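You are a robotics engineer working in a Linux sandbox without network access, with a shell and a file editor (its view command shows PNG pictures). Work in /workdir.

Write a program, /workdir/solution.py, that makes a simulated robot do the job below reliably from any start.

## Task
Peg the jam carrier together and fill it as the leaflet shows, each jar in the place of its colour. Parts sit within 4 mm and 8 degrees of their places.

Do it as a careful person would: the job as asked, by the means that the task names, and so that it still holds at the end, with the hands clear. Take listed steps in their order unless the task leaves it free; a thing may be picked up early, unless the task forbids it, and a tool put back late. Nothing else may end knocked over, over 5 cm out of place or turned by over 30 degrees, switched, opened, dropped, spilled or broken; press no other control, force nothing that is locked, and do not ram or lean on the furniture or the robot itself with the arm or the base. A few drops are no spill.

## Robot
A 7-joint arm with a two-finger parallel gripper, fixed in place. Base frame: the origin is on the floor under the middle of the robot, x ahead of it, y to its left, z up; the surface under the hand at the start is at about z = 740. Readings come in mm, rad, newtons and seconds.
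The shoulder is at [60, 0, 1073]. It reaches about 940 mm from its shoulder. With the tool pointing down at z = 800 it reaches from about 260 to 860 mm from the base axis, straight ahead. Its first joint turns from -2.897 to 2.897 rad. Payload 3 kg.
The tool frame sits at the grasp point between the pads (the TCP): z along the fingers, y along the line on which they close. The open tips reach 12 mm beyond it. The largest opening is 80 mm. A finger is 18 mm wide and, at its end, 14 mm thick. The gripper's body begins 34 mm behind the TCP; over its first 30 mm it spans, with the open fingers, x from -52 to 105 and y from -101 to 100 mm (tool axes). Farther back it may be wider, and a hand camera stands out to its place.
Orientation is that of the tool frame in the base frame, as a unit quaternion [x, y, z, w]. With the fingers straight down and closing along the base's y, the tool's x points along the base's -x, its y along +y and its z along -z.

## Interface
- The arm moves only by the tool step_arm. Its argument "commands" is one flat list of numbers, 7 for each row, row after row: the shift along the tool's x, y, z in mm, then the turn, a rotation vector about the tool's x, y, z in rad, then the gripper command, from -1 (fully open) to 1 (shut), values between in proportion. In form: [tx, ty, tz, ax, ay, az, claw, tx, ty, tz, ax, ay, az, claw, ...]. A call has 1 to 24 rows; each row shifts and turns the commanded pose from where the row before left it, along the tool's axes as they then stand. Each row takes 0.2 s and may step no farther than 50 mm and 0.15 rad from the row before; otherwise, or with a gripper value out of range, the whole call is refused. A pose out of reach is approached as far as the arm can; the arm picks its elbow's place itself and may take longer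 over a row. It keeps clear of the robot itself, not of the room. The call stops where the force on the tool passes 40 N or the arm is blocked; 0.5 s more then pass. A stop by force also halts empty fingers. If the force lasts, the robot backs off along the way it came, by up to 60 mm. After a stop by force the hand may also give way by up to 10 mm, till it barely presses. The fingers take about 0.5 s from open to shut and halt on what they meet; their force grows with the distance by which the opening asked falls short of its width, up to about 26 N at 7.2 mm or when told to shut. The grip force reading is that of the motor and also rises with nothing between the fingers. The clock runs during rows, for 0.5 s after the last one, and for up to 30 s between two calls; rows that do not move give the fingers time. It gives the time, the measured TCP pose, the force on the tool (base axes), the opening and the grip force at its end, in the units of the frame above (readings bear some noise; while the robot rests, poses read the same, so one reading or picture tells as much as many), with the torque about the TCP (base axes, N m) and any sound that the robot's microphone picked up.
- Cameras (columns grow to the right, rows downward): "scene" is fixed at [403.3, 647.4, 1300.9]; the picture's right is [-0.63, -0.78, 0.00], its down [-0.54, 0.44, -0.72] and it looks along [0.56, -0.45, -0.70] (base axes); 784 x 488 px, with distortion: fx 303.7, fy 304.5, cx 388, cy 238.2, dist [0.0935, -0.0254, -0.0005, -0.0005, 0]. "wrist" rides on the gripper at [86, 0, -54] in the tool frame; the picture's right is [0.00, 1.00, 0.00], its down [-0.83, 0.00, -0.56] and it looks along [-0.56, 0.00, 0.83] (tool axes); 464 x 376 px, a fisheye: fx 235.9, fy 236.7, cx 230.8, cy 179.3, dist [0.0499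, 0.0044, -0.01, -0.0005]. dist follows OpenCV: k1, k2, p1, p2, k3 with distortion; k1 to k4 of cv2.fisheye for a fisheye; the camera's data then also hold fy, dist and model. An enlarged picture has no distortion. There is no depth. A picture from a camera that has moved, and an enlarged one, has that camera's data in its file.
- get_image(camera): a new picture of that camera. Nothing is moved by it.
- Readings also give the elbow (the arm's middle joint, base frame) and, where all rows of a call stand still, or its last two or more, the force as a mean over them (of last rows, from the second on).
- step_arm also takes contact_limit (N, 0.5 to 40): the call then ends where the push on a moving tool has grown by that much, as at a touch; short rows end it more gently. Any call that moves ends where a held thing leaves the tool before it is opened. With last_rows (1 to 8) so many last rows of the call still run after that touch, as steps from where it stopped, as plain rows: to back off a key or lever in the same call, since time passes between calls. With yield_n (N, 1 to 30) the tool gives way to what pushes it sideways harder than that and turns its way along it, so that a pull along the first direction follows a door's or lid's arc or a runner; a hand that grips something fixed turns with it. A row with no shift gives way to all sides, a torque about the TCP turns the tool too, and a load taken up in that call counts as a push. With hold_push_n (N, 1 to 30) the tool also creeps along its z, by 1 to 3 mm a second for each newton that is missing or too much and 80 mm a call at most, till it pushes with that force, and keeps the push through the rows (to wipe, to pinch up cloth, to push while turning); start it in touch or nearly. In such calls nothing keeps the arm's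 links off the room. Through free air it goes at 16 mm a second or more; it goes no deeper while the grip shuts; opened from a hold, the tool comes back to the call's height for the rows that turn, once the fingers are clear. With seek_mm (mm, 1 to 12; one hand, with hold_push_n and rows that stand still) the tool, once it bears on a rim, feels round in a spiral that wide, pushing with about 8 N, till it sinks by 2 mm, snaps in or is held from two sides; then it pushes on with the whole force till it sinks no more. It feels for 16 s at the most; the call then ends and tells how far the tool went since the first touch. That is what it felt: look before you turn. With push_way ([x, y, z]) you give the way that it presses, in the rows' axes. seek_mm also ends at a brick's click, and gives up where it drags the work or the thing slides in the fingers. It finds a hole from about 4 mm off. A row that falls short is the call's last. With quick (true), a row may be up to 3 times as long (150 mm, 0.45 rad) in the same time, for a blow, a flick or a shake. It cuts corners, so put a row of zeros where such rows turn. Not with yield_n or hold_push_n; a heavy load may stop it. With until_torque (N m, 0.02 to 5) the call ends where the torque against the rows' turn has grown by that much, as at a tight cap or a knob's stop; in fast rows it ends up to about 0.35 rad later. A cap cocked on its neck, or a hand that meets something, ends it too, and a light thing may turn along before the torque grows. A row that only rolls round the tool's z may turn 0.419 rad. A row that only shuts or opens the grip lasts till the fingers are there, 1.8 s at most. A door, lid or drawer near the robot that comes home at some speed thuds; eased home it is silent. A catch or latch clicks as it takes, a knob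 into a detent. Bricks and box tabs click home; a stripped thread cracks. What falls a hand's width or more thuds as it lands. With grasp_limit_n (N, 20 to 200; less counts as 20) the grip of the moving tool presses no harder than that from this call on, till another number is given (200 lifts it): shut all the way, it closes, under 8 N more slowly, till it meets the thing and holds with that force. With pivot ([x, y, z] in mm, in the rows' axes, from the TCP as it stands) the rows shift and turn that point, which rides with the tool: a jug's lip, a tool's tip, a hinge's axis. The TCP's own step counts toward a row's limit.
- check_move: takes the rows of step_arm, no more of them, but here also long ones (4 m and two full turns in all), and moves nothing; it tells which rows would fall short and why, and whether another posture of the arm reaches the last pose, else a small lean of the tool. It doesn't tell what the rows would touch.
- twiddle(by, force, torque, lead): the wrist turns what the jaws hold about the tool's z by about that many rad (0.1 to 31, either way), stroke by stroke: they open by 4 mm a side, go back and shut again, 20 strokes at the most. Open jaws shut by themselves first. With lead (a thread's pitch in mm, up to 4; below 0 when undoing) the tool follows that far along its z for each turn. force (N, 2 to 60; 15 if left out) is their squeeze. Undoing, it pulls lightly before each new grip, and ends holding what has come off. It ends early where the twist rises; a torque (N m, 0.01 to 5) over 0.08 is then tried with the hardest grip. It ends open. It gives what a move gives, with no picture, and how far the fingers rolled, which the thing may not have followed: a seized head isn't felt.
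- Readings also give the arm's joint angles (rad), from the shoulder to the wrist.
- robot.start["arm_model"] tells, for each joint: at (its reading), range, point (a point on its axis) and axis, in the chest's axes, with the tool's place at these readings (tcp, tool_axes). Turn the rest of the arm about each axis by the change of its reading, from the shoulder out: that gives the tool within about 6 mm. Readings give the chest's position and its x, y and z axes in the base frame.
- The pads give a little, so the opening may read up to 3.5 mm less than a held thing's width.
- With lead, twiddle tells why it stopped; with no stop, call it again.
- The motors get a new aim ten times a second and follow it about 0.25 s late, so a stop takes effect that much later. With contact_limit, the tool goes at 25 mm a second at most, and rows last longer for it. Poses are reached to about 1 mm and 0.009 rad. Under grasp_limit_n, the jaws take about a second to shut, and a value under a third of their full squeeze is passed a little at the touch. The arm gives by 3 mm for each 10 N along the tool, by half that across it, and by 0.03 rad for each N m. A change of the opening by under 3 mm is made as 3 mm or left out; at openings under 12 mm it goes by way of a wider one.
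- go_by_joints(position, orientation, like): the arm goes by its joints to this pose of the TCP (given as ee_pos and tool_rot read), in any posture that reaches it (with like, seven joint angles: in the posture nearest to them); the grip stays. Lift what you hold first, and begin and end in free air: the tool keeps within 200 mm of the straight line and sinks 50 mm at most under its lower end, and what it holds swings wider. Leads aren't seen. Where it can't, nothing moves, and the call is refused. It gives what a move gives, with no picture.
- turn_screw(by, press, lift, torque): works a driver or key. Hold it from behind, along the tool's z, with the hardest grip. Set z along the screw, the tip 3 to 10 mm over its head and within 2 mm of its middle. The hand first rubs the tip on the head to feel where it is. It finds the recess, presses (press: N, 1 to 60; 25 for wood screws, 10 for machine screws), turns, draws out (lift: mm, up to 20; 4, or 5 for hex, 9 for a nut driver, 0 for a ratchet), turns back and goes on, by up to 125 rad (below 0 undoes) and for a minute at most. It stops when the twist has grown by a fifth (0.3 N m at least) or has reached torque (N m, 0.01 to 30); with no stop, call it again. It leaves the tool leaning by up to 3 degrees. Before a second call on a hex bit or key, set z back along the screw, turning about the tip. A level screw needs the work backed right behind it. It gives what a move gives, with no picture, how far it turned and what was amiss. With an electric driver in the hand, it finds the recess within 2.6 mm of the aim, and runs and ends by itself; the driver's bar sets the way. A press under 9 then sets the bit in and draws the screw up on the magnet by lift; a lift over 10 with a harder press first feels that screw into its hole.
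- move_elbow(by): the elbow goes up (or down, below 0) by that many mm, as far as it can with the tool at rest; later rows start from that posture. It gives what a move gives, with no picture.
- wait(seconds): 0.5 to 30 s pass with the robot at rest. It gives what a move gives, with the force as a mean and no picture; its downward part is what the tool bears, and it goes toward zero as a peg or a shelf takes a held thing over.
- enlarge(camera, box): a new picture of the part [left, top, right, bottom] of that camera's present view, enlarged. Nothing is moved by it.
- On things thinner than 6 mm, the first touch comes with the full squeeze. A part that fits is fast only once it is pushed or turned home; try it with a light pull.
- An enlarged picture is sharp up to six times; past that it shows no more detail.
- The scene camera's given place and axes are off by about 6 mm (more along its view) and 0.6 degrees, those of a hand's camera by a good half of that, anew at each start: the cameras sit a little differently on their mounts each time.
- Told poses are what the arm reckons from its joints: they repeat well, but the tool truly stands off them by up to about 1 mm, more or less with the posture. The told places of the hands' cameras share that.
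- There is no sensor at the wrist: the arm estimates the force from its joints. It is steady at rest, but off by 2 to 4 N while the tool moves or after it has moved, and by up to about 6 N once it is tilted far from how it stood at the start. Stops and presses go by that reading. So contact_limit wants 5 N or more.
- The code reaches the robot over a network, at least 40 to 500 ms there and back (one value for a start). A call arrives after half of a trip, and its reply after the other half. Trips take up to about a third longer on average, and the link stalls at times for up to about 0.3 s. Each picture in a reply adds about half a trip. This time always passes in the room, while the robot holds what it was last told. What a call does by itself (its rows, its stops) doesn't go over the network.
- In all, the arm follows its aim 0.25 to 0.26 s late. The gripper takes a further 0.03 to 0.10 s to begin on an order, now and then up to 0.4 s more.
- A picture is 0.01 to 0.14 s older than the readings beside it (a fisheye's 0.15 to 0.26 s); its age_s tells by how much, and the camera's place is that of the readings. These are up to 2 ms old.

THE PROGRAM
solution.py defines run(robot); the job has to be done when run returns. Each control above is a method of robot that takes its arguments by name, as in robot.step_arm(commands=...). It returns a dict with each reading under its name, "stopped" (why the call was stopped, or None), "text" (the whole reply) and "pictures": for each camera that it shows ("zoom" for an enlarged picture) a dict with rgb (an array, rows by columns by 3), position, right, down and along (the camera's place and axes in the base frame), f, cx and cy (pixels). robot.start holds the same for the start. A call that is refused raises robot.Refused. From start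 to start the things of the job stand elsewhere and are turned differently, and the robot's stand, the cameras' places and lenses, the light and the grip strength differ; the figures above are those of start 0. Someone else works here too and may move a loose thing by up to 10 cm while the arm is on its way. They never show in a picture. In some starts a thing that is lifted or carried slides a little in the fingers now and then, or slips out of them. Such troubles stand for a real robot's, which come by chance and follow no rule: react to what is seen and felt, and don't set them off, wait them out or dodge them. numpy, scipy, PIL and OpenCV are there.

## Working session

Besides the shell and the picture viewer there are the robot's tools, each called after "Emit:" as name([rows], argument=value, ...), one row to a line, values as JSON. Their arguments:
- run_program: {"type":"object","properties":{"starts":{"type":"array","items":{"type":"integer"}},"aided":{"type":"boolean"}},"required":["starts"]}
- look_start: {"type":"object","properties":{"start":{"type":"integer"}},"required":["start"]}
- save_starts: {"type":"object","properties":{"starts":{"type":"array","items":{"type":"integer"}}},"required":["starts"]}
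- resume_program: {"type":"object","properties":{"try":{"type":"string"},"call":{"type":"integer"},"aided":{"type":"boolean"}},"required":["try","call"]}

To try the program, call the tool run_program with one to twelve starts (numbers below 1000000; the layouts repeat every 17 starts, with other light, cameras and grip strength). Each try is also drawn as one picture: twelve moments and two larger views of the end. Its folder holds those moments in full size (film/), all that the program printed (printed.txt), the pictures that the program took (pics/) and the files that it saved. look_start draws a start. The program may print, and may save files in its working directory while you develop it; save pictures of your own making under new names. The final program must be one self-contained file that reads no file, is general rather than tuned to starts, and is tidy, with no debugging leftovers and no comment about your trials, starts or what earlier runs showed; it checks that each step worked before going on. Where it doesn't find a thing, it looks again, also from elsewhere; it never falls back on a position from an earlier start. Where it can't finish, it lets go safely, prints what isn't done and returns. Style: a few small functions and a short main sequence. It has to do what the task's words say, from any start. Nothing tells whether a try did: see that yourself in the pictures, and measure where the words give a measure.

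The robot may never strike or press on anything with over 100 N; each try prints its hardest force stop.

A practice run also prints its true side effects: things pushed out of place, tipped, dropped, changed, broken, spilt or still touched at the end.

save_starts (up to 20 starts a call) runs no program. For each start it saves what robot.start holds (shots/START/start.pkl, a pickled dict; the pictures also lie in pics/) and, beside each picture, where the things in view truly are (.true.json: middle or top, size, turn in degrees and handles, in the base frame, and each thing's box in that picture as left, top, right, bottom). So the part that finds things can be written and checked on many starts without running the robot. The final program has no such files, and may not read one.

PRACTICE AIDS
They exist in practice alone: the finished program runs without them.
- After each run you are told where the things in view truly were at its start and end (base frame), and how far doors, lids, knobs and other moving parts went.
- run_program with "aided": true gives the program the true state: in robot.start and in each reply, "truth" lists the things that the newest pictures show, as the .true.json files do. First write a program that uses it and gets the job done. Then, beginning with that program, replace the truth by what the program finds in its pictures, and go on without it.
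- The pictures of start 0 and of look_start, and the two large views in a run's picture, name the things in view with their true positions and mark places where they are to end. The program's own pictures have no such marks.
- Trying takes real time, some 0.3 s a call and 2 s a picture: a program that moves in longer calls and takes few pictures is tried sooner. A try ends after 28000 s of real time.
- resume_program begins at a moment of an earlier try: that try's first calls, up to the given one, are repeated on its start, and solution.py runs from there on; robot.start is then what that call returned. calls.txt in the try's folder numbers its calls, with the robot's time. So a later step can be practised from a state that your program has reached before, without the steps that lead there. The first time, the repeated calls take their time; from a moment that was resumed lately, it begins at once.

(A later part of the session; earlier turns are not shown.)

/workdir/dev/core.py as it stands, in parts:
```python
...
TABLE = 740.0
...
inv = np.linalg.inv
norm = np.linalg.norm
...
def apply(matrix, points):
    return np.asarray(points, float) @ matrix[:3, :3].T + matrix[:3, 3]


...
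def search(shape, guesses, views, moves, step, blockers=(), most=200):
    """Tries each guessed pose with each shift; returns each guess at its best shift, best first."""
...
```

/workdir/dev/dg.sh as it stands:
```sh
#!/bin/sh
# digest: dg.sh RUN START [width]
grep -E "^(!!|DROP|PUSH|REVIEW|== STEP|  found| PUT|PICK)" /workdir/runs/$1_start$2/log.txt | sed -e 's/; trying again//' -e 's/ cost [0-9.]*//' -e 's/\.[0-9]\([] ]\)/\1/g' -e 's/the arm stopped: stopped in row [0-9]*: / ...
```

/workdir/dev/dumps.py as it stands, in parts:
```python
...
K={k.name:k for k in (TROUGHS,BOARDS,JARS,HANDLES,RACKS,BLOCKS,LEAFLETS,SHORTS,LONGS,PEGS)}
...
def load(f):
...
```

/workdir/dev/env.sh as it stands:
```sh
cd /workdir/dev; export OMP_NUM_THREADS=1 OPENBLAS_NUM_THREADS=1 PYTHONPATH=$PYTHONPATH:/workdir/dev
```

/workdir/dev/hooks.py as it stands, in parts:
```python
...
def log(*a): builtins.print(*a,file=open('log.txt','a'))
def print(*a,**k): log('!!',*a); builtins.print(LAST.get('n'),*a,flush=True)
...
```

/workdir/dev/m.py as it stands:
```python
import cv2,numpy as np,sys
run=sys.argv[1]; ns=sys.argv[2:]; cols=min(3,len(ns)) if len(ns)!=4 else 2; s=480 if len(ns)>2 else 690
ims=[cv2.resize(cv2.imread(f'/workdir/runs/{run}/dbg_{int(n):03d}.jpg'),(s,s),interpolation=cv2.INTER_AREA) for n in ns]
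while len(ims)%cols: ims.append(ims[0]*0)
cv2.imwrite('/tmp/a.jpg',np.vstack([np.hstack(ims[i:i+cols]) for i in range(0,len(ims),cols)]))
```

View /workdir/runs/028_start28/film.png

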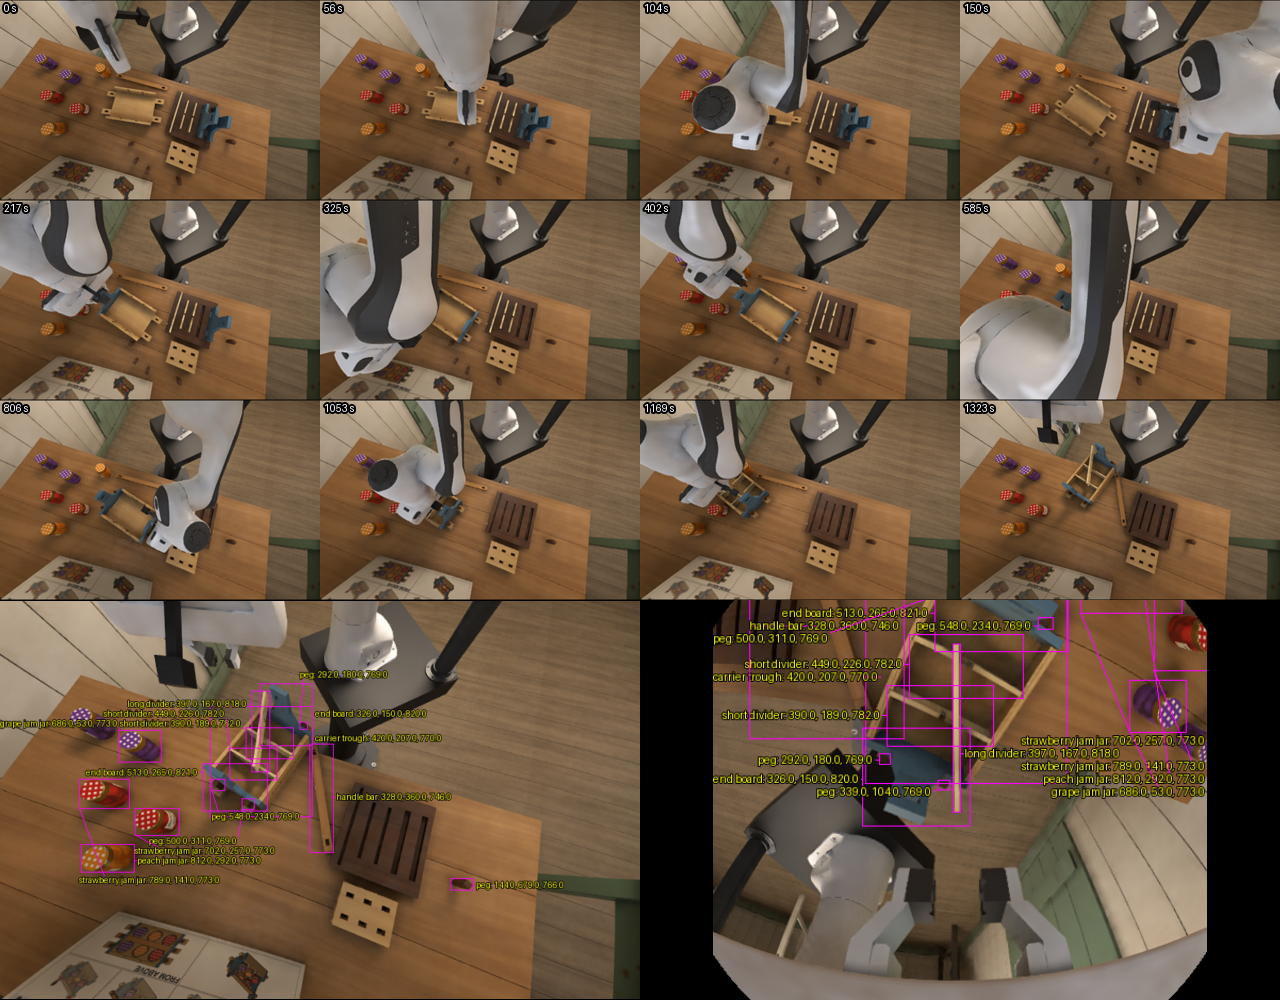

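```bash
cd /workdir/dev; for s in 17 18 19 21 22 23 24 25 26; do echo "--- $s"; sh dg.sh 028 $s 600 '!!|PUT'; done; cd ../runs; for s in 17 18 19 21 22 23 24 25 26 28; do echo "--- $s"; python3 - <<E
import re
prev=None; kind=None
for l in open('028_start$s/log.txt'):
    if l.startswith('PICK'): prev=[0]*6; kind=l[5:22]
    m=re.search(r'hand \[([^\]]*)\] ([\d.]+).*#(\d+)',l)
    if m:
        v=[float(x) for x in m.group(1).split()]
        if max(abs(a-b) for a,b in zip(v,prev))>1.8: print(kind,m.group(3),[round(a-b,1) for a,b in zip(v,prev)],m.group(2),re.findall(r'at (\[[^\]]*\])',l))
        prev=v
E
done
```

```text
--- 17
0 make_room: PICK trough  grip 3 at [582 99] call 30 |  PUT at [602 100] | 
3 peg: PICK peg  grip 13 at [515 276] call 126 |  PUT at [531 -391] | PICK peg  grip 3 at [533 -389] call 152 | 
7 short: PICK short divider  grip 0 at [513 386] call 310 | !! the short divider has slid in the fingers |  PUT at [532 -357] | !! the short divider has slid in the fingers |  PUT at [532 -147] | REVIEW | PICK short divider  grip 0 at [533 -146] call 367 | 
15 jar: PICK jar orange grip 4 at [830 -397] call 651 |  PUT at [603 -286] | PICK jar orange grip 0 at [603 -287] call 676 | 
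18 peg: PICK peg  grip 1 at [566 593] call 799 | !! The carrier is pegged together and filled. | !! END real 2059 calls 843 | 
--- 18
0 make_room: PICK jar purple grip 0 at [622 164] call 30 |  PUT at [338 679] | PICK trough  grip 1 at [698 294] call 55 |  PUT at [618 294] | 
3 peg: PICK jar orange grip 0 at [664 84] call 155 |  PUT at [128 540] | PICK peg  grip 3 at [480 365] call 181 | 
6 peg: PICK peg  grip 13 at [550 593] call 304 |  PUT at [443 295] | PICK peg  grip 1 at [510 627] call 331 |  PUT at [233 645] | PICK peg  grip 2 at [233 645] call 355 | 
7 short: PICK short divider  grip 0 at [362 384] call 393 | !! the held thing left the tool |   found [363 383 763] u1.00 | PICK short divider  grip 0 at [363 383] call 423 | 
18 peg: PICK peg  grip 1 at [248 544] call 833 | !! The carrier is pegged together and filled. | !! END real 2241 calls 876 | 
--- 19
0 make_room: PICK jar purple grip 0 at [609 268] call 46 |  PUT at [726 137] | PICK trough  grip 3 at [521 442] call 70 |  PUT at [481 382] | 
4 peg: PICK peg  grip 13 at [527 644] call 230 |  PUT at [514 560] | PICK jar purple grip 0 at [682 369] call 258 |  PUT at [689 0] | PICK peg  grip 3 at [514 560] call 284 | 
18 peg:   found [330 736 747] u0.00 | PICK peg  grip 21 at [330 736] call 843 |  PUT at [684 131] | PICK peg  grip 19 at [690 107] call 870 |  PUT at [688 106] | PICK peg  grip 1 at [689 105] call 897 | !! The carrier is pegged together and filled. | !! END real 2336 calls 940 | 
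--- 21
0 make_room: PICK trough  grip 3 at [535 258] call 30 |  PUT at [535 318] | 
18 peg: PICK peg  grip 0 at [136 560] call 759 | !! The carrier is pegged together and filled. | !! END real 1918 calls 805 | 
--- 22
0 make_room: PICK jar red grip 0 at [600 32] call 33 | !! the held thing left the tool |   found [568 -12 767] u0.00 | PICK jar red grip 4 at [567 -13] call 67 |  PUT at [127 593] | PICK handle  grip 0 at [438 178] call 96 |  PUT at [757 -1] | PICK trough  grip 1 at [527 263] call 123 |  PUT at [547 243] | 
4 peg: PICK peg  grip 0 at [580 480] call 287 |  PUT at [328 680] | PICK peg  grip 2 at [607 456] call 312 | 
5 peg: PICK peg  grip 13 at [543 413] call 353 |  PUT at [643 435] | PICK peg  grip 2 at [643 435] call 380 | 
8 short: PICK short divider  grip 0 at [293 428] call 492 | !! the arm stopped: the held thing left the tool | !! I cannot find the short divider | REVIEW | !! I cannot find the short divider | !! I cannot find the short divider. Not done: short divider, long divider, red jar, red jar, purple jar, purple jar, orange jar, orange jar, handle, peg, peg. | !! END real 2170 calls 934 | 
--- 23
4 peg: PICK jar purple grip 0 at [729 370] call 146 |  PUT at [786 108] | PICK peg  grip 3 at [405 536] call 173 | !! the peg has slid in the fingers |  PUT at [331 423] | PICK peg  grip 3 at [332 425] call 205 | 
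18 peg: PICK peg  grip 1 at [142 725] call 765 | !! The carrier is pegged together and filled. | !! END real 2283 calls 808 | 
--- 24
0 make_room: PICK handle  grip 0 at [536 448] call 30 |  PUT at [652 342] | 
3 peg: PICK jar purple grip 0 at [442 191] call 129 |  PUT at [617 132] | PICK peg  grip 2 at [549 499] call 155 | 
4 peg: PICK jar purple grip 0 at [616 240] call 199 |  PUT at [793 -7] | PICK peg  grip 3 at [533 573] call 226 | 
18 peg: PICK peg  grip 10 at [381 830] call 762 | !! The carrier is pegged together and filled. | !! END real 2105 calls 807 | 
--- 25
0 make_room: PICK peg  grip 13 at [425 363] call 31 |  PUT at [250 707] | PICK handle  grip 9 at [398 167] call 57 |  PUT at [530 532] | PICK trough  grip 1 at [574 272] call 84 | !! the fingers missed the trough | PICK trough  grip 1 at [574 272] call 98 | !! the fingers missed the trough | REVIEW |   found [675 505 751] u0.00 | PICK trough  grip 1 at [575 272] call 166 |  PUT at [495 252] | 
3 peg: PICK jar red grip 0 at [596 73] call 279 |  PUT at [707 323] | PICK peg  grip 3 at [594 469] call 303 | 
16 handle: !! I find no way to take the handle | REVIEW |   found [532 493 746] u1.00 | PICK handle  grip 6 at [532 493] call 872 |  PUT at [774 130] | PICK handle  grip 0 at [774 129] call 898 | 
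18 peg: PICK peg  grip 1 at [131 678] call 993 | !! The carrier is pegged together and filled. | !! END real 2701 calls 1036 | 
--- 26
4 peg: PICK peg  grip 13 at [508 377] call 146 |  PUT at [239 704] | PICK peg  grip 3 at [238 704] call 171 | 
5 peg: PICK peg  grip 1 at [536 507] call 211 |  PUT at [518 493] | PICK peg  grip 2 at [518 493] call 236 | 
6 peg: PICK peg  grip 3 at [456 713] call 280 |  PUT at [273 702] | PICK peg  grip 2 at [467 666] call 305 | 
10 jar: PICK jar red grip 1 at [593 85] call 456 | !! the held thing left the tool |   found [607 108 772] u1.00 | PICK jar red grip 1 at [607 108] call 488 | 
17 peg: PICK peg  grip 26 at [516 684] call 748 |  PUT at [659 2] | !! the peg has slid in the fingers |  PUT at [729 212] |   found [716 170 747] u0.00 | PICK peg  grip 7 at [716 170] call 811 | 
18 peg: PICK peg  grip 1 at [273 702] call 850 | !! The carrier is pegged together and filled. | !! END real 2247 calls 894 | 
--- 17
--- 18
jar orange grip 0 140 [-0.1, -0.4, 3.1, 0.1, -0.1, 0.0] 0.83 ['[0.6 0.0 96.8 0.0 -0.1 -0.0]']
--- 19
--- 21
jar red grip 6 co 105 [0.3, -0.3, -2.2, 0.0, -0.0, -0.0] 0.94 ['[-4.5 -0.1 101.7 -0.2 0.0 -0.4]']
--- 22
end board  grip 0 20 [0.3, 0.0, 0.1, 0.0, -2.3, 0.0] 0.94 ['[37.0 -0.4 0.2 0.1 -2.3 0.1]']
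end board  grip 0 22 [0.7, -0.1, 0.3, -0.2, -5.3, 0.0] 0.95 ['[21.4 0.2 0.3 -0.0 -5.1 0.3]']
end board  grip 0 23 [1.4, 0.0, -0.1, 0.1, -5.4, 0.0] 0.95 ['[25.3 0.1 0.0 0.0 -5.4 0.0]']
peg  grip 2 cost  40 [1.0, -0.5, -2.2, 0.1, -1.2, -0.0] 1.00 ['[19.8 -0.9 92.6 -0.3 -1.2 0.2]']
--- 23
peg  grip 2 cost  55 [1.9, -0.6, -0.8, 0.1, -1.8, -0.0] 0.90 ['[19.6 -1.2 91.5 -0.0 -2.1 0.0]']
jar purple grip 1 114 [-0.1, -0.3, 4.6, 0.1, 0.1, 0.0] 0.76 ['[-0.8 -0.6 34.9 -0.2 0.1 0.3]']
peg  grip 4 cost  157 [-2.2, 0.3, -0.2, -0.1, 0.9, 0.0] 0.97 ['[20.6 0.1 89.1 -0.1 0.9 -0.1]']
--- 24
--- 25
end board  grip 0 38 [-0.7, 0.2, 0.6, 0.0, -3.5, -0.1] 0.96 ['[11.0 -0.4 0.1 0.0 -3.4 -0.1]']
end board  grip 0 39 [-0.5, 0.1, -0.4, -0.1, -2.5, 0.0] 0.95 ['[8.3 -0.6 0.1 -0.1 -3.0 -0.0]']
--- 26
peg  grip 13 cost 29 [2.2, 0.2, 0.7, 0.0, -1.0, 0.0] 0.84 []
handle  grip 0 co 142 [-0.7, 0.1, 0.4, -0.0, 4.6, 0.0] 0.95 ['[274.2 -0.6 34.3 0.2 -4.7 0.3]']
peg  grip 26 cost 153 [-3.3, 0.5, 2.8, 0.0, -0.3, -0.1] 0.93 []
--- 28
end board  grip 0 9 [-2.4, -0.1, -0.1, 0.0, -2.4, 0.0] 0.89 ['[40.4 0.1 0.7 0.2 -2.8 -0.1]']
end board  grip 0 12 [0.5, -0.5, -0.5, 0.1, -5.3, 0.0] 0.86 ['[28.1 0.6 0.9 0.0 -5.0 0.0]']
end board  grip 0 13 [0.2, 0.2, -0.1, -0.1, -4.9, 0.0] 0.85 ['[27.2 0.4 0.4 0.1 -5.2 -0.1]']
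peg  grip 2 cost  73 [-2.1, 0.0, -0.8, 0.0, 0.0, 0.0] 0.67 ['[0.6 -0.2 2.8 0.2 -0.0 0.1]']
long divider  gri 110 [-27.4, 0.4, -1.7, -0.0, 1.1, -0.2] 1.00 ['[0.5 27.0 3.5 -0.9 -0.1 0.0]']
long divider  gri 122 [27.4, -0.6, 2.0, 0.0, -1.0, 0.2] 0.88 []
```

```bash
cd /workdir/dev; . ./env.sh; python3 m.py 028_start28 109 110 111 123 124 125
```

```text
(no output)
```

View /tmp/a.jpg

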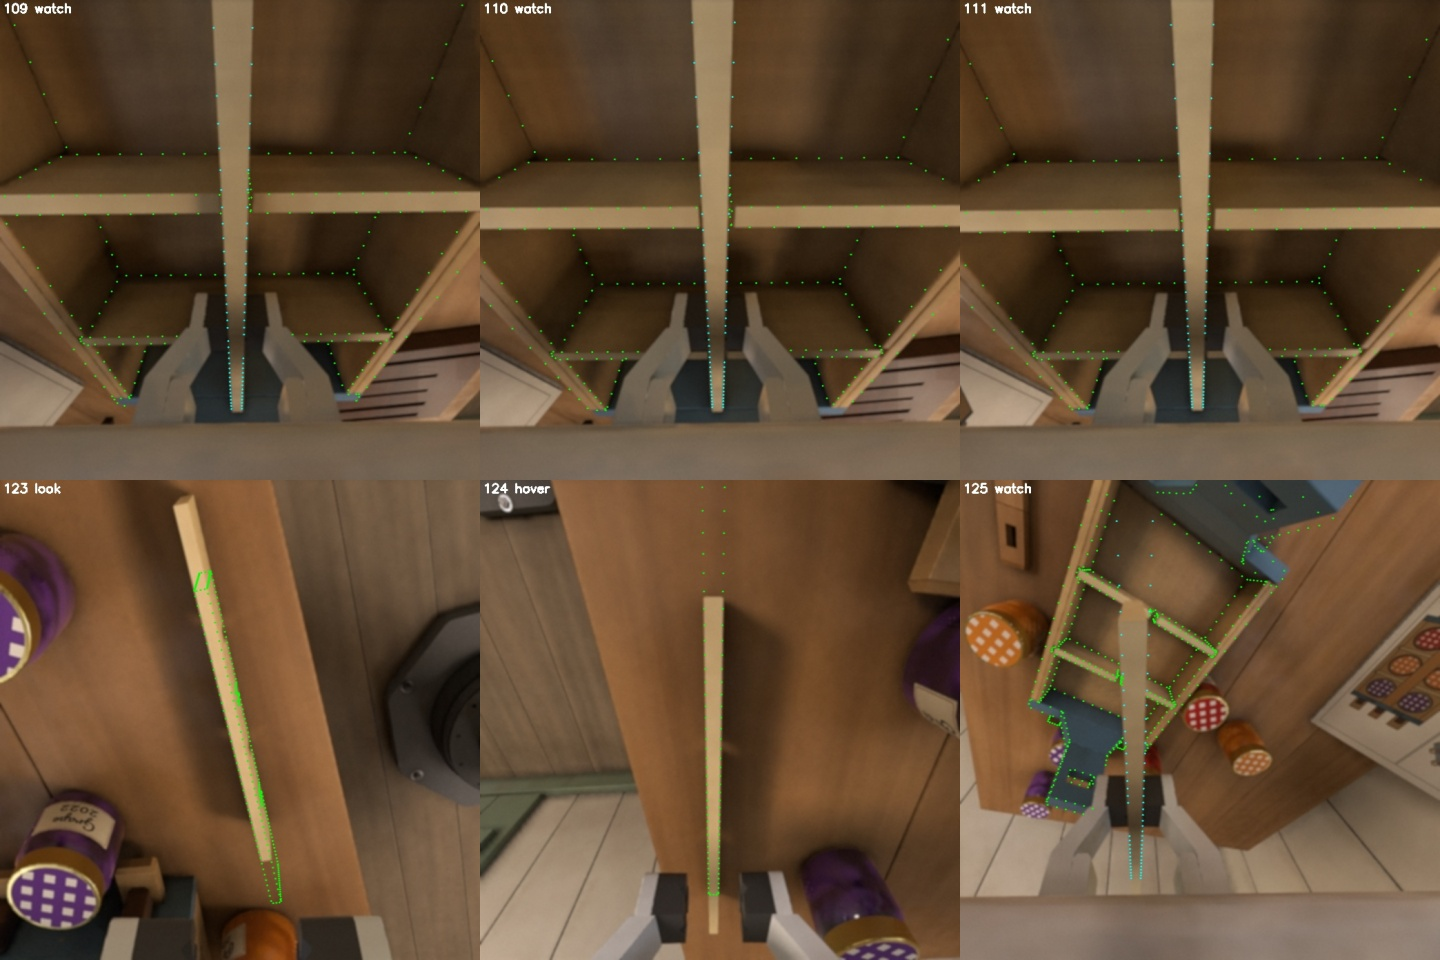

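```bash
cd /workdir/runs; awk '/== STEP 7/{p=1} /== STEP 8/{p=0} p' 028_start17/log.txt | grep -v TRUE | cut -c1-170 | head -24; echo; awk '/== STEP 0/{p=1} /== STEP 1 /{p=0} p' 028_start25/log.txt | cut -c1-170 | head -70; awk '/== STEP 16/{p=1} /== STEP 17/{p=0} p' 028_start25/log.txt | cut -c1-170 | head -24
```

```text
== STEP 7 short divider call 306 real 805 clock 503
  look short divider  [-0.5 -1.0 0.0 -0.0 -0.0 -0.6] 0.99 #59
PICK short divider  grip 0 cost 1.5 at [513.5 386.1] call 310
  hover 0.99 [-1.3 -1.9 0.1] #60 
  width 6.0
  carrier 0.71 #61
!! the short divider has slid in the fingers; trying again
  BACK 0
 PUT at [532.7 -357.0]
!! the short divider has slid in the fingers; trying again
  BACK 0
 PUT at [532.7 -147.0]
   hand [0.0 0.0 -0.0 -0.0 0.0 0.0] 0.98 #62
REVIEW
  look trough  [-1.6 1.0 0.0 -0.0 0.0 -0.0] 0.88 #63
  look jar red [-0.2 0.7 0.0 0.0 0.0 -0.0] 0.99 #64
  look jar orange [0.1 0.5 0.0 0.0 0.0 0.1] 0.98 #65
  look jar purple [-0.5 0.4 0.0 0.0 0.0 -0.1] 0.96 #66
  look jar red [-1.7 -0.3 0.0 0.0 -0.0 0.1] 0.95 #67
  look handle  [0.1 -0.8 0.0 0.0 -0.0 -0.2] 0.95 #68
  look short divider  [0.3 0.2 0.0 0.0 -0.0 -0.1] 0.83 #69
PICK short divider  grip 0 cost 1.1 at [533.0 -146.9] call 367
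  hover 0.99 [-0.5 -1.0 -0.0] #70 
  width 6.0

== STEP 0 make_room call 27 real 168 clock 55
site [75.0 -34.2 0.0 -0.0 -0.0 95.5]
  look peg  [0.9 -0.1 0.0 -0.0 0.0 -1.7] 0.95 #0
PICK peg  grip 13 cost 0.0 at [425.1 363.1] call 31
  hover 0.91 [-1.2 -0.9 -1.8] #1 
  width 14.8
 PUT at [250.0 707.8]
   hand [0.1 -0.1 0.1 0.0 0.0 -0.0] 0.74 #2
  look handle  [-0.2 0.2 -0.0 0.0 -0.0 0.1] 0.92 #3
PICK handle  grip 9 cost 2.4 at [398.1 167.8] call 57
  hover 0.99 [0.2 -0.7 0.0] #4 
  width 21.3
 PUT at [530.0 532.8]
   hand [-0.0 -0.3 0.0 0.0 -0.0 -0.0] 0.71 #5
  stop: stopped in row 8: the force on the tool changed by as much as was asked; the commanded pos [0.9 1.3 3.7] call 76
  stop: stopped in row 3: the force on the tool changed by as much as was asked; the commanded pos [1.7 1.3 2.8] call 77
  look trough  [0.1 -0.0 -0.0 0.0 0.0 -0.0] 0.90 #6
PICK trough  grip 1 cost 0.0 at [574.9 272.7] call 84
  stop: stopped in row 3: the force on the tool changed by as much as was asked; the commanded pos [0.8 -1.1 3.1] call 92
!! the fingers missed the trough; trying again
  look trough  [0.3 -0.8 0.0 0.0 0.0 0.0] 0.92 #7
PICK trough  grip 1 cost 0.0 at [574.9 272.9] call 98
  stop: stopped in row 4: the force on the tool changed by as much as was asked; the commanded pos [0.6 0.4 1.5] call 106
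!! the fingers missed the trough; trying again
REVIEW
  look trough  [-0.1 -0.6 0.0 0.0 0.0 0.0] 0.89 #8
  look jar purple [-0.3 -0.7 0.0 -0.0 -0.0 -0.1] 0.96 #9
  look jar red [-0.3 0.0 0.0 0.0 0.0 -0.1] 0.98 #10
  look handle  [0.1 -1.6 -0.0 -0.0 0.0 -0.4] 0.11 #11
REFIND handle
  likely 3 [602.1 601.3 11.5]u-0.4 [675.3 504.5 11.0]u-0.0 [633.5 546.1 11.0]u-0.0 [644.1 548.8 6.0]u1.0 #12
  examine 0.52 [603.6 601.9 751.5] u-0.42 #13 3 call 139
  examine 0.56 [675.7 505.3 751.0] u0.00 #14 3 call 148
  found [675.7 505.3 751.0] u0.00
  look peg  [-1.1 -0.7 0.0 0.0 0.0 -3.8] 0.85 #15
  look peg  [0.8 -1.1 0.0 0.0 0.0 2.7] 0.86 #16
  look peg  [0.2 -1.0 0.0 -0.0 0.0 1.9] 0.95 #17
  look peg  [1.5 0.1 0.0 0.0 0.0 2.6] 0.94 #18
  look trough  [0.1 0.3 -0.0 -0.0 0.0 -0.0] 0.93 #19
PICK trough  grip 1 cost 0.0 at [575.3 272.6] call 166
  hover 0.93 [-0.1 0.5 -0.0] #20 
  width 9.9
 PUT at [495.0 252.8]
   hand [0.0 -0.3 0.1 -0.1 0.1 -0.0] 0.95 #21
  stop: stopped in row 3: the force on the tool changed by as much as was asked; the commanded pos [0.2 0.4 -2.3] call 184
  look trough  [0.3 0.7 0.0 0.0 -0.0 0.2] 0.91 #22
== STEP 16 handle call 831 real 2173 clock 1391
  look handle  [1.1 -0.0 -0.0 -0.0 -0.0 0.0] 0.63 #172
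!! I find no way to take the handle; trying again
  look handle  [0.0 -0.0 0.1 -0.0 -0.0 0.0] 0.63 #173
!! I find no way to take the handle; trying again
REVIEW
  look trough  [1.0 0.1 0.0 0.0 -0.0 -0.0] 0.75 #174
  look handle  [-0.5 -0.0 0.2 -0.0 0.3 -0.0] 0.49 #175
REFIND handle
  likely 3 [532.4 492.9 6.0]u1.0 [676.7 506.8 11.0]u0.0 [640.9 546.4 11.0]u0.0 [536.2 493.0 18.6]u0.0 #176
  examine 0.90 [532.5 493.5 746.0] u1.00 #177 3 call 866
  found [532.5 493.5 746.0] u1.00
  look handle  [0.1 0.0 -0.0 -0.0 0.0 -0.1] 0.94 #178
PICK handle  grip 6 cost 0.1 at [532.5 493.4] call 872
  hover 1.00 [0.7 -0.0 0.0] #179 
  width 21.3
 PUT at [774.3 130.1]
   hand [0.0 -0.3 0.0 0.0 0.0 -0.1] 0.97 #180
  look handle  [-0.3 0.1 -0.0 0.0 -0.0 -0.1] 0.76 #181
PICK handle  grip 0 cost 0.7 at [774.2 129.8] call 898
  hover 0.98 [-0.5 -0.0 0.0] #182 
  width 21.7
   hand [-0.2 -0.6 -0.1 0.0 0.0 0.0] 0.95 car [3.2 -0.7 -0.2] 0.76 at [268.3 2.0 45.2 0.1 -0.1 0.3] F [2.1 0.7 -0.2] #183
       TRUE car [-2.7 -0.3 -0.5] t0 end[-108.4 -0.3 81.0] y0 t0 end[109.8 0.4 81.0] y0 t0
```

```bash
cd /workdir/runs; awk '/== STEP 8/{p=1} p' 028_start22/log.txt | cut -c1-200 | head -32; cat ../dev/dbg.py; cat ../dev/t34.py; cat ../dev/dumps.py
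```

```text
== STEP 8 short divider call 488 real 1213 clock 787
  look short divider  [0.7 -0.2 -0.0 0.0 0.0 -0.1] 0.90 #91
PICK short divider  grip 0 cost 1.5 at [293.5 428.1] call 492
  hover 0.99 [-0.6 0.6 -0.0] #92 
  width 5.7
!! the arm stopped: the held thing left the tool; the commanded pose is now the measured one; trying again
REFIND short divider
  likely chg [306.8 425.6 32.6]u0.1 [299.9 439.5 18.0]u1.0 [300.8 437.3 34.0]u1.0 [375.8 512.2 91.0]u0.1 #93
  examine 0.24 [300.2 438.2 780.5] u0.98 #94 3 call 522
  examine 0.21 [371.5 531.3 814.4] u0.04 #95 3 call 531
  likely chg [329.3 347.1 18.0]u1.0 [382.4 391.7 18.0]u1.0 [320.1 355.7 37.8]u1.0 [258.7 466.0 34.0]u1.0 #96
  examine 0.78 [321.1 348.0 763.7] u1.00 #97 3 call 540
  examine 0.39 [356.2 381.5 782.5] u0.99 #98 3 call 549
  likely 3 [322.3 395.0 34.6]u1.0 [368.4 353.7 34.0]u1.0 [349.6 338.1 34.0]u1.0 [309.6 409.5 19.0]u0.0 #99
  examine 0.38 [309.3 412.8 753.0] u0.06 #100 3 call 567
  examine 0.29 [360.9 351.0 774.4] u0.99 #101 3 call 576
  likely 5 [308.7 412.6 19.0]u-0.0 [541.3 583.9 18.0]u1.0 [693.9 481.1 18.0]u1.0 [230.6 496.2 18.0]u1.0 #102
  examine 0.21 [542.2 584.8 758.0] u1.00 #103 3 call 602
  examine 0.25 [695.3 480.5 758.0] u1.00 #104 3 call 611
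!! I cannot find the short divider; trying again
REVIEW
  look trough  [-0.4 0.8 0.0 -0.0 -0.0 0.1] 0.72 #105
  look jar purple [-1.3 -1.4 0.0 0.0 0.0 -0.0] 0.92 #106
  look peg  [0.5 0.8 0.0 0.0 0.0 -2.0] 0.82 #107
REFIND short divider
  likely chg [288.9 436.2 57.9]u1.0 [306.9 425.6 32.5]u0.1 [300.3 439.8 18.0]u1.0 [312.9 467.9 19.0]u0.0 #108
  examine 0.34 [286.2 446.4 768.5] u-0.31 #109 3 call 637
  examine 0.39 [281.1 442.5 759.0] u-0.00 #110 3 call 646
  likely chg [329.4 347.2 18.0]u1.0 [382.4 391.7 18.0]u1.0 [312.4 401.8 26.4]u0.9 [230.5 497.5 34.0]u1.0 #111
  examine 0.79 [321.2 347.8 763.8] u1.00 #112 3 call 655
  examine 0.78 [368.8 387.5 763.7] u1.00 #113 3 call 664
  likely 3 [322.6 394.9 34.7]u1.0 [345.3 334.4 34.0]u1.0 [364.3 350.3 34.0]u1.0 [309.8 409.3 19.0]u0.0 #114


# ---- DEV ONLY
import pickle, time, os, sys, traceback
np.set_printoptions(precision=1, suppress=True, linewidth=200)
_n=[0]
def draw(view, items, tag=''):
    im=cv2.resize(view.rgb,None,fx=1.5,fy=1.5,interpolation=cv2.INTER_CUBIC)
    for (shape,place),col in zip(items,[(0,255,0),(0,255,255),(255,0,255)]*9):
        for q in view.outline(shape,place,[i for i in items if i[1] is not place],1500)[1]:
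            cv2.circle(im,(int((q[0]*1.5+.25)*4),int((q[1]*1.5+.25)*4)),3,col,-1,cv2.LINE_AA,2)
    cv2.putText(im,f'{_n[0]} {tag}',(4,18),0,.6,(255,255,255),2)
    cv2.imwrite(f'dbg_{_n[0]:03d}.jpg',im[...,::-1]); _n[0]+=1
    return _n[0]-1
def rel(a,b):
    d=inv(a)@b; return np.r_[d[:3,3],np.degrees(rotvec(d))]
def truth_things(start):
    out=[]
    for t in start['truth']:
        n=t['name']; x,y,_=t['centre']; P=shift(x,y,t['foot_top_z'][0])@turn(Z*rad(t['yaw']))
        if n=='long divider': P=P@turn(Z*-np.pi/2); out.append(Thing(RACKS,shift(z=-5)@P@shift(x=-82)))
        out.append(Thing({'carrier trough':TROUGHS,'end board':BOARDS,'short divider':SHORTS,'long divider':LONGS,'handle bar':HANDLES,'peg':PEGS}.get(n,JARS),P))
    return out
class Fake:
    def __init__(s,i): s.start=pickle.load(open(f'/workdir/shots/{i}/start.pkl','rb'))
# in-hand tracker on dumps: list jumps
from dumps import *
for run in sys.argv[1:]:
    H=set(hovers(run)); n=0; t0=time.time()
    for f in sorted(glob.glob(f'/workdir/runs/{run}/v*.pkl'))[:150]:
        try: d=load(f)
        except KeyError: break
        if not d.held or d.width<2: continue
        k=int(f[-7:-4]); c=SimpleNamespace(held=d.held,grip=d.grip,pinch=Grip(d.grip,d.width,0),holds=lambda:True,blockers=d.blockers,others=lambda *a:[])
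        core.rate=lambda *a:[Option(0,None,[])]
        old=d.view.tool@inv(d.grip); s=watch_hand(c,d.view,[1] if k in H else None); n+=1
        new=d.view.tool@inv(c.grip)
        if apart(d.held.shape,old,new)>2.5:
            m0,m1=apply(old,d.held.shape.middle),apply(new,d.held.shape.middle)
            t=min(d.truth,key=lambda t:norm(t['centre']-m1)) if d.truth else None
            print(run[4:],k,d.held.kind.name[:5],'H' if k in H else '-','%.2f>%.2f'%(fit(d.held.shape,old,[d.view],d.blockers(d.held),FIRM,d.view.tool)[1],s),'z%d'%(old[2,3]-TABLE),'moved %.1f'%apart(d.held.shape,old,new),'err %.1f->%.1f'%(norm(t['centre']-m0),norm(t['centre']-m1)) if t and norm(t['centre']-m1)<30 else '',flush=True)
    print(run,n,'%.0fs'%(time.time()-t0),flush=True)
import core,glob,re
from core import *
K={k.name:k for k in (TROUGHS,BOARDS,JARS,HANDLES,RACKS,BLOCKS,LEAFLETS,SHORTS,LONGS,PEGS)}
_shapes={}
def load(f):
    d=pickle.load(open(f,'rb')); v=View.__new__(View); v.__dict__.update(d['view']); v.tones=np.sqrt(v.rgb.astype(np.float32)*255); v.hand=[(PALM,v.tool)]+hand_parts(v.tool,d['width'])[1:]
    T=[]
    for n,p,c,l in d['things']:
        t=Thing(K[n],p); t.colour,t.lost=c,l; T.append(t)
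    key=(f.split('/')[-2],len(d['seated']))
    if key not in _shapes: _shapes[key]=joined([(TROUGH,pose())]+[(K[n].shape,s) for n,s in d['seated']])
    T[0].shape=_shapes[key]
    held=T[d['held']] if d['held'] is not None else None
    return SimpleNamespace(view=v,things=T,held=held,grip=d['grip'],pinch=d['pinch'],truth=d['truth'],width=d['width'],
        blockers=lambda *o:[(t.shape,t.pose) for t in T if t not in o and not t.lost])
def true_offset(d):
    if not d.truth: return None
    mid=apply(d.view.tool@inv(d.pinch),d.held.shape.middle)
    t=min(d.truth,key=lambda t:norm(t['centre']-mid)); e=(t['centre']-mid)@d.view.tool[:3,:3]
    nom=np.degrees(np.arccos(np.clip((d.view.tool@inv(d.pinch))[2,2],-1,1)))
    return (e,t['tilt'],nom) if norm(e)<40 else None
def hovers(run):
    L=open(f'/workdir/runs/{run}/log.txt').read().split('\n'); out=[]; new=False
    for l in L:
        if l.startswith('  width'): new=True
        elif new and 'hand [' in l: out.append(int(l.split('#')[1])); new=False
    return out
```

```bash
cd /workdir/dev; . ./env.sh; python3 m.py 028_start25 5 6 11 14 172 177; cp /tmp/a.jpg /tmp/b.jpg; python3 -c "
import cv2,numpy as np
r='/workdir/runs/028_start22/'
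a=cv2.imread(r+'chg_093.jpg'); b=cv2.imread(r+'chg_096.jpg'); 
a=cv2.resize(a,(1000,500)); b=cv2.resize(b,(1568,488))
cv2.imwrite('/tmp/a.jpg',np.vstack([np.pad(a,((0,0),(0,568),(0,0))),b]))"
```

```text
(no output)
```

View /tmp/b.jpg

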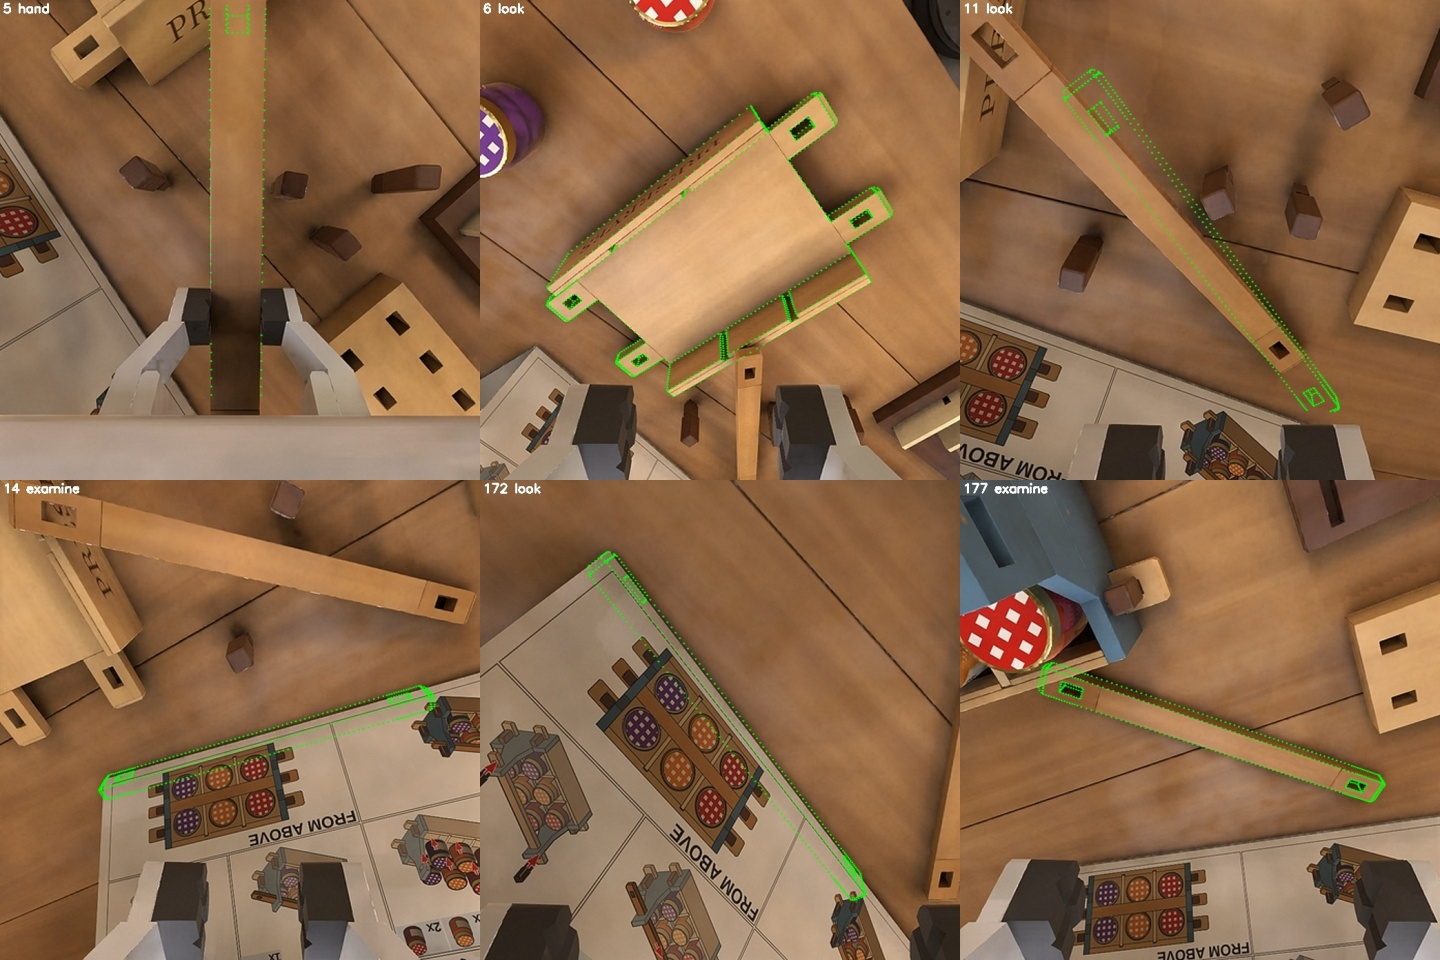

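View /tmp/a.jpg

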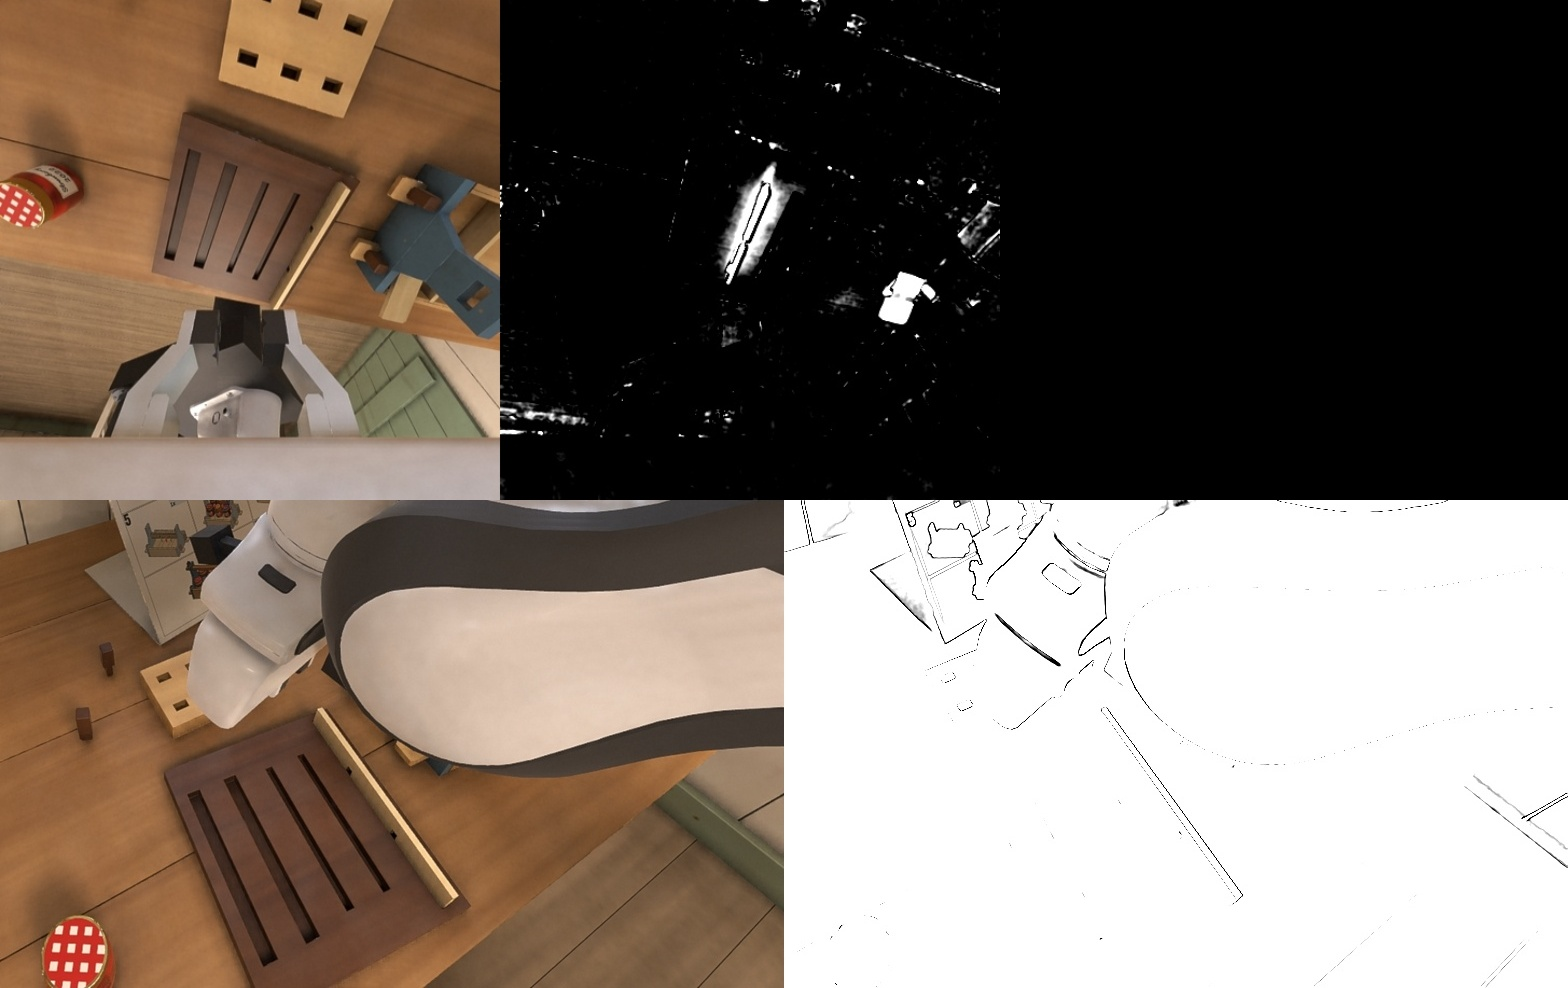

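```bash
cd /workdir/dev; . ./env.sh; cat > t36.py <<'E'
from dumps import *
for run in sorted(glob.glob('/workdir/runs/02[1-8]_start*')):
    prev=None
    for f in sorted(glob.glob(run+'/v*.pkl')):
        try: d=pickle.load(open(f,'rb'))
        except Exception: continue
        if d.get('held') is None or not d.get('truth') or d['width']<2 or d['pinch'] is None: continue
        n=d['things'][d['held']][0]
        if n not in K: continue
        tool=d['view']['tool']; sh=K[n].shape; mid=apply(tool@inv(d['pinch']),sh.middle)
        c=[t for t in d['truth'] if n.split()[0] in t['name']]
        if not c: continue
        t=min(c,key=lambda t:norm(t['centre']-mid)); e=(t['centre']-mid)@tool[:3,:3]
        key=(d['held'],len(d['seated']))
        if norm(e)>75: continue
        if prev is None or prev[0]!=key: prev=(key,np.zeros(3))
        if norm(e-prev[1])>4.5: print(run[14:],f[-7:-4],n[:7],np.round(e),'tilt',t['tilt'],'nom %d'%np.degrees(np.arccos(np.clip((tool@inv(d['pinch']))[2,2],-1,1))),'down',np.round(-tool[2,:3],1),'z%d'%(mid[2]-TABLE))
        prev=(key,e)
E
python3 t36.py 2>&1 | awk '{k=$1" "$3; c[k]++; if(c[k]<=3)print}' | head -90
```

```text
021_start0 126 jar [0. 1. 6.] tilt 0 nom 0 down [0. 0. 1.] z206
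021_start12 121 jar [-59. -34.   0.] tilt 0 nom 0 down [-0.  0.  1.] z57
021_start15 122 jar [-49.  50.  -0.] tilt 0 nom 0 down [-0. -0.  1.] z56
021_start3 123 jar [-48.  50.  -0.] tilt 0 nom 0 down [ 0. -0.  1.] z56
021_start3 153 handle [-0.  0. -8.] tilt 2 nom 2 down [ 0.2 -0.   1. ] z133
021_start3 156 handle [ 2. -1. -1.] tilt 1 nom 0 down [0.3 0.  1. ] z179
021_start3 157 handle [4. 0. 6.] tilt 3 nom 0 down [0.3 0.  1. ] z137
021_start7 114 jar [-49.  48.  -0.] tilt 0 nom 0 down [-0. -0.  1.] z56
022_start3 034 handle [ 2. -0.  9.] tilt 3 nom 0 down [0.1 0.  1. ] z184
022_start3 042 handle [ 3.  0. 14.] tilt 2 nom 3 down [ 0.2 -0.   1. ] z149
024_start11 142 jar [-47.  50. -12.] tilt 0 nom 0 down [-0.3 -0.   1. ] z57
024_start2 026 peg [ 7.  0. 12.] tilt 2 nom 0 down [ 0.3 -0.   0.9] z118
024_start2 027 peg [-0. -1. -2.] tilt 12 nom 0 down [ 0.5 -0.   0.9] z106
024_start2 167 jar [-63. -17.  17.] tilt 0 nom 0 down [0.3 0.  1. ] z57
024_start4 097 jar [-1.  0. 14.] tilt 0 nom 0 down [-0.  0.  1.] z156
024_start5 148 jar [51. 50.  0.] tilt 0 nom 0 down [-0. -0.  1.] z56
024_start5 154 jar [1. 0. 7.] tilt 1 nom 0 down [-0. -0.  1.] z157
024_start5 203 jar [-0. -0.  2.] tilt 91 nom 90 down [-0.  0.  1.] z106
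024_start5 239 peg [ 1.  0. 19.] tilt 1 nom 0 down [-0. -0.  1.] z238
024_start6 118 jar [-61. -35.  -0.] tilt 0 nom 0 down [-0. -0.  1.] z56
024_start6 144 handle [ 3.  1. 11.] tilt 5 nom 0 down [0.1 0.  1. ] z86
024_start6 147 handle [ 0. -0. -0.] tilt 0 nom 0 down [0.1 0.  1. ] z85
024_start8 002 peg [-4.  0.  5.] tilt 3 nom 0 down [-0.  0.  1.] z105
024_start8 010 handle [-11.   0.  -9.] tilt 179 nom 0 down [-0.7 -0.   0.7] z90
024_start8 138 jar [-69. -16.  -1.] tilt 0 nom 0 down [-0.  0.  1.] z56
024_start9 128 jar [-49. -47.  -0.] tilt 0 nom 0 down [-0.  0.  1.] z56
024_start9 153 peg [ 4. -0.  4.] tilt 14 nom 0 down [-0.9  0.   0.4] z105
024_start9 160 peg [-1.  0. -1.] tilt 0 nom 0 down [ 0.7 -0.   0.8] z238
026_start0 242 jar [-50. -48.   0.] tilt 0 nom 0 down [ 0. -0.  1.] z57
026_start0 284 peg [ 3.  1. -1.] tilt 0 nom 0 down [-0.9  0.   0.4] z106
026_start10 221 peg [14. -1. -1.] tilt 5 nom 0 down [0. 0. 1.] z238
026_start10 222 peg [-1. -0.  1.] tilt 1 nom 0 down [0.1 0.  1. ] z105
026_start13 205 jar [ 5.  0. 11.] tilt 7 nom 4 down [ 0.4 -0.   0.9] z96
026_start13 215 jar [ 1.  0. -2.] tilt 1 nom 0 down [ 0.5 -0.   0.8] z96
026_start13 244 jar [-34. -32.  56.] tilt 10 nom 1 down [-0.8  0.   0.5] z122
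026_start14 294 long di [17. -1.  2.] tilt 0 nom 0 down [-0. -0.  1.] z97
026_start14 306 long di [ 3.  0. -0.] tilt 0 nom 0 down [ 0. -0.  1.] z191
026_start14 365 jar [-49.  49.   1.] tilt 0 nom 0 down [0. 0. 1.] z57
026_start14 371 handle [ 4. -1. 11.] tilt 5 nom 0 down [ 0.1 -0.   1. ] z183
026_start14 408 handle [1. 0. 3.] tilt 1 nom 0 down [0. 0. 1.] z182
026_start15 147 jar [-50.  51.   1.] tilt 0 nom 0 down [ 0. -0.  1.] z57
026_start3 028 end boa [-2.  1. 21.] tilt 0 nom 0 down [-0. -0.  1.] z256
026_start3 029 end boa [-1. -0. -0.] tilt 0 nom 0 down [-0. -0.  1.] z80
026_start3 031 end boa [-9.  0. -1.] tilt 6 nom 0 down [-0.  0.  1.] z81
026_start7 101 peg [ 3.  0. -1.] tilt 0 nom 0 down [-0.9 -0.   0.4] z105
026_start7 164 long di [23. -0.  9.] tilt 5 nom 0 down [0.1 0.  1. ] z98
026_start7 173 long di [-30.   1.  -0.] tilt 0 nom 0 down [-0.  0.  1.] z191
026_start7 197 long di [1. 1. 0.] tilt 0 nom 0 down [ 0. -0.  1.] z192
027_start20 031 end boa [-0.  0. 16.] tilt 1 nom 0 down [-0. -0.  1.] z257
027_start20 032 end boa [ 1. -1. -0.] tilt 0 nom 0 down [-0. -0.  1.] z80
028_start17 139 jar [-50.  49.   0.] tilt 0 nom 0 down [-0. -0.  1.] z57
028_start18 026 jar [0. 1. 8.] tilt 3 nom 0 down [-0.  0.  1.] z113
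028_start18 135 jar [52. 50.  1.] tilt 0 nom 0 down [-0. -0.  1.] z57
028_start19 139 jar [-68.   1. -18.] tilt 0 nom 0 down [-0.3 -0.   1. ] z57
028_start21 132 jar [-48. -47.   0.] tilt 0 nom 0 down [0. 0. 1.] z56
028_start22 018 end boa [-0.  0. 21.] tilt 0 nom 0 down [-0.  0.  1.] z257
028_start22 019 end boa [2. 0. 0.] tilt 0 nom 0 down [0. 0. 1.] z81
028_start22 022 end boa [-8.  1. -1.] tilt 5 nom 2 down [-0.  0.  1.] z80
028_start23 031 peg [ 6.  0. 10.] tilt 2 nom 0 down [ 0.3 -0.   0.9] z118
028_start23 032 peg [-0.  0.  2.] tilt 1 nom 0 down [ 0.4 -0.   0.9] z105
028_start23 131 jar [-61. -34.  -0.] tilt 0 nom 0 down [-0.  0.  1.] z57
028_start24 125 jar [-69. -19.   0.] tilt 0 nom 0 down [-0. -0.  1.] z57
028_start25 005 handle [51.  1. 29.] tilt 0 nom 0 down [-0.5  0.   0.9] z86
028_start25 038 end boa [-6.  0.  0.] tilt 4 nom 0 down [-0. -0.  1.] z81
028_start25 162 jar [-49. -49.   0.] tilt 0 nom 0 down [-0. -0.  1.] z57
028_start26 096 jar [-1. -0.  6.] tilt 1 nom 0 down [-0.3 -0.   1. ] z156
028_start26 097 jar [-0. -0. -2.] tilt 1 nom 0 down [-0.3  0.   1. ] z96
028_start26 130 jar [-50. -50.  -0.] tilt 0 nom 0 down [-0. -0.  1.] z57
028_start26 142 handle [ 2.  0. 11.] tilt 5 nom 0 down [0.1 0.  1. ] z182
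028_start26 153 peg [13. -0.  1.] tilt 15 nom 0 down [-0.9 -0.   0.4] z106
028_start26 160 peg [-0.  0. -2.] tilt 0 nom 0 down [0.7 0.  0.8] z238
028_start28 009 end boa [-4. -0. -0.] tilt 3 nom 0 down [ 0. -0.  1.] z80
028_start28 012 end boa [-11.  -0.  -1.] tilt 6 nom 3 down [-0.1 -0.   1. ] z80
028_start28 013 end boa [-17.  -1.  -3.] tilt 6 nom 8 down [-0.1 -0.   1. ] z80
028_start28 041 peg [ 6.  1. 19.] tilt 5 nom 0 down [-0.  0.  1.] z106
028_start28 044 peg [ 0. -0. -2.] tilt 0 nom 0 down [ 0.3 -0.   0.9] z118
028_start28 068 peg [-3.  1.  1.] tilt 0 nom 0 down [-0.3  0.   0.9] z54
028_start28 122 long di [28.  0.  3.] tilt 1 nom 0 down [ 0. -0.  1.] z98
028_start28 125 long di [-43.   0.   0.] tilt 0 nom 0 down [0. 0. 1.] z191
```

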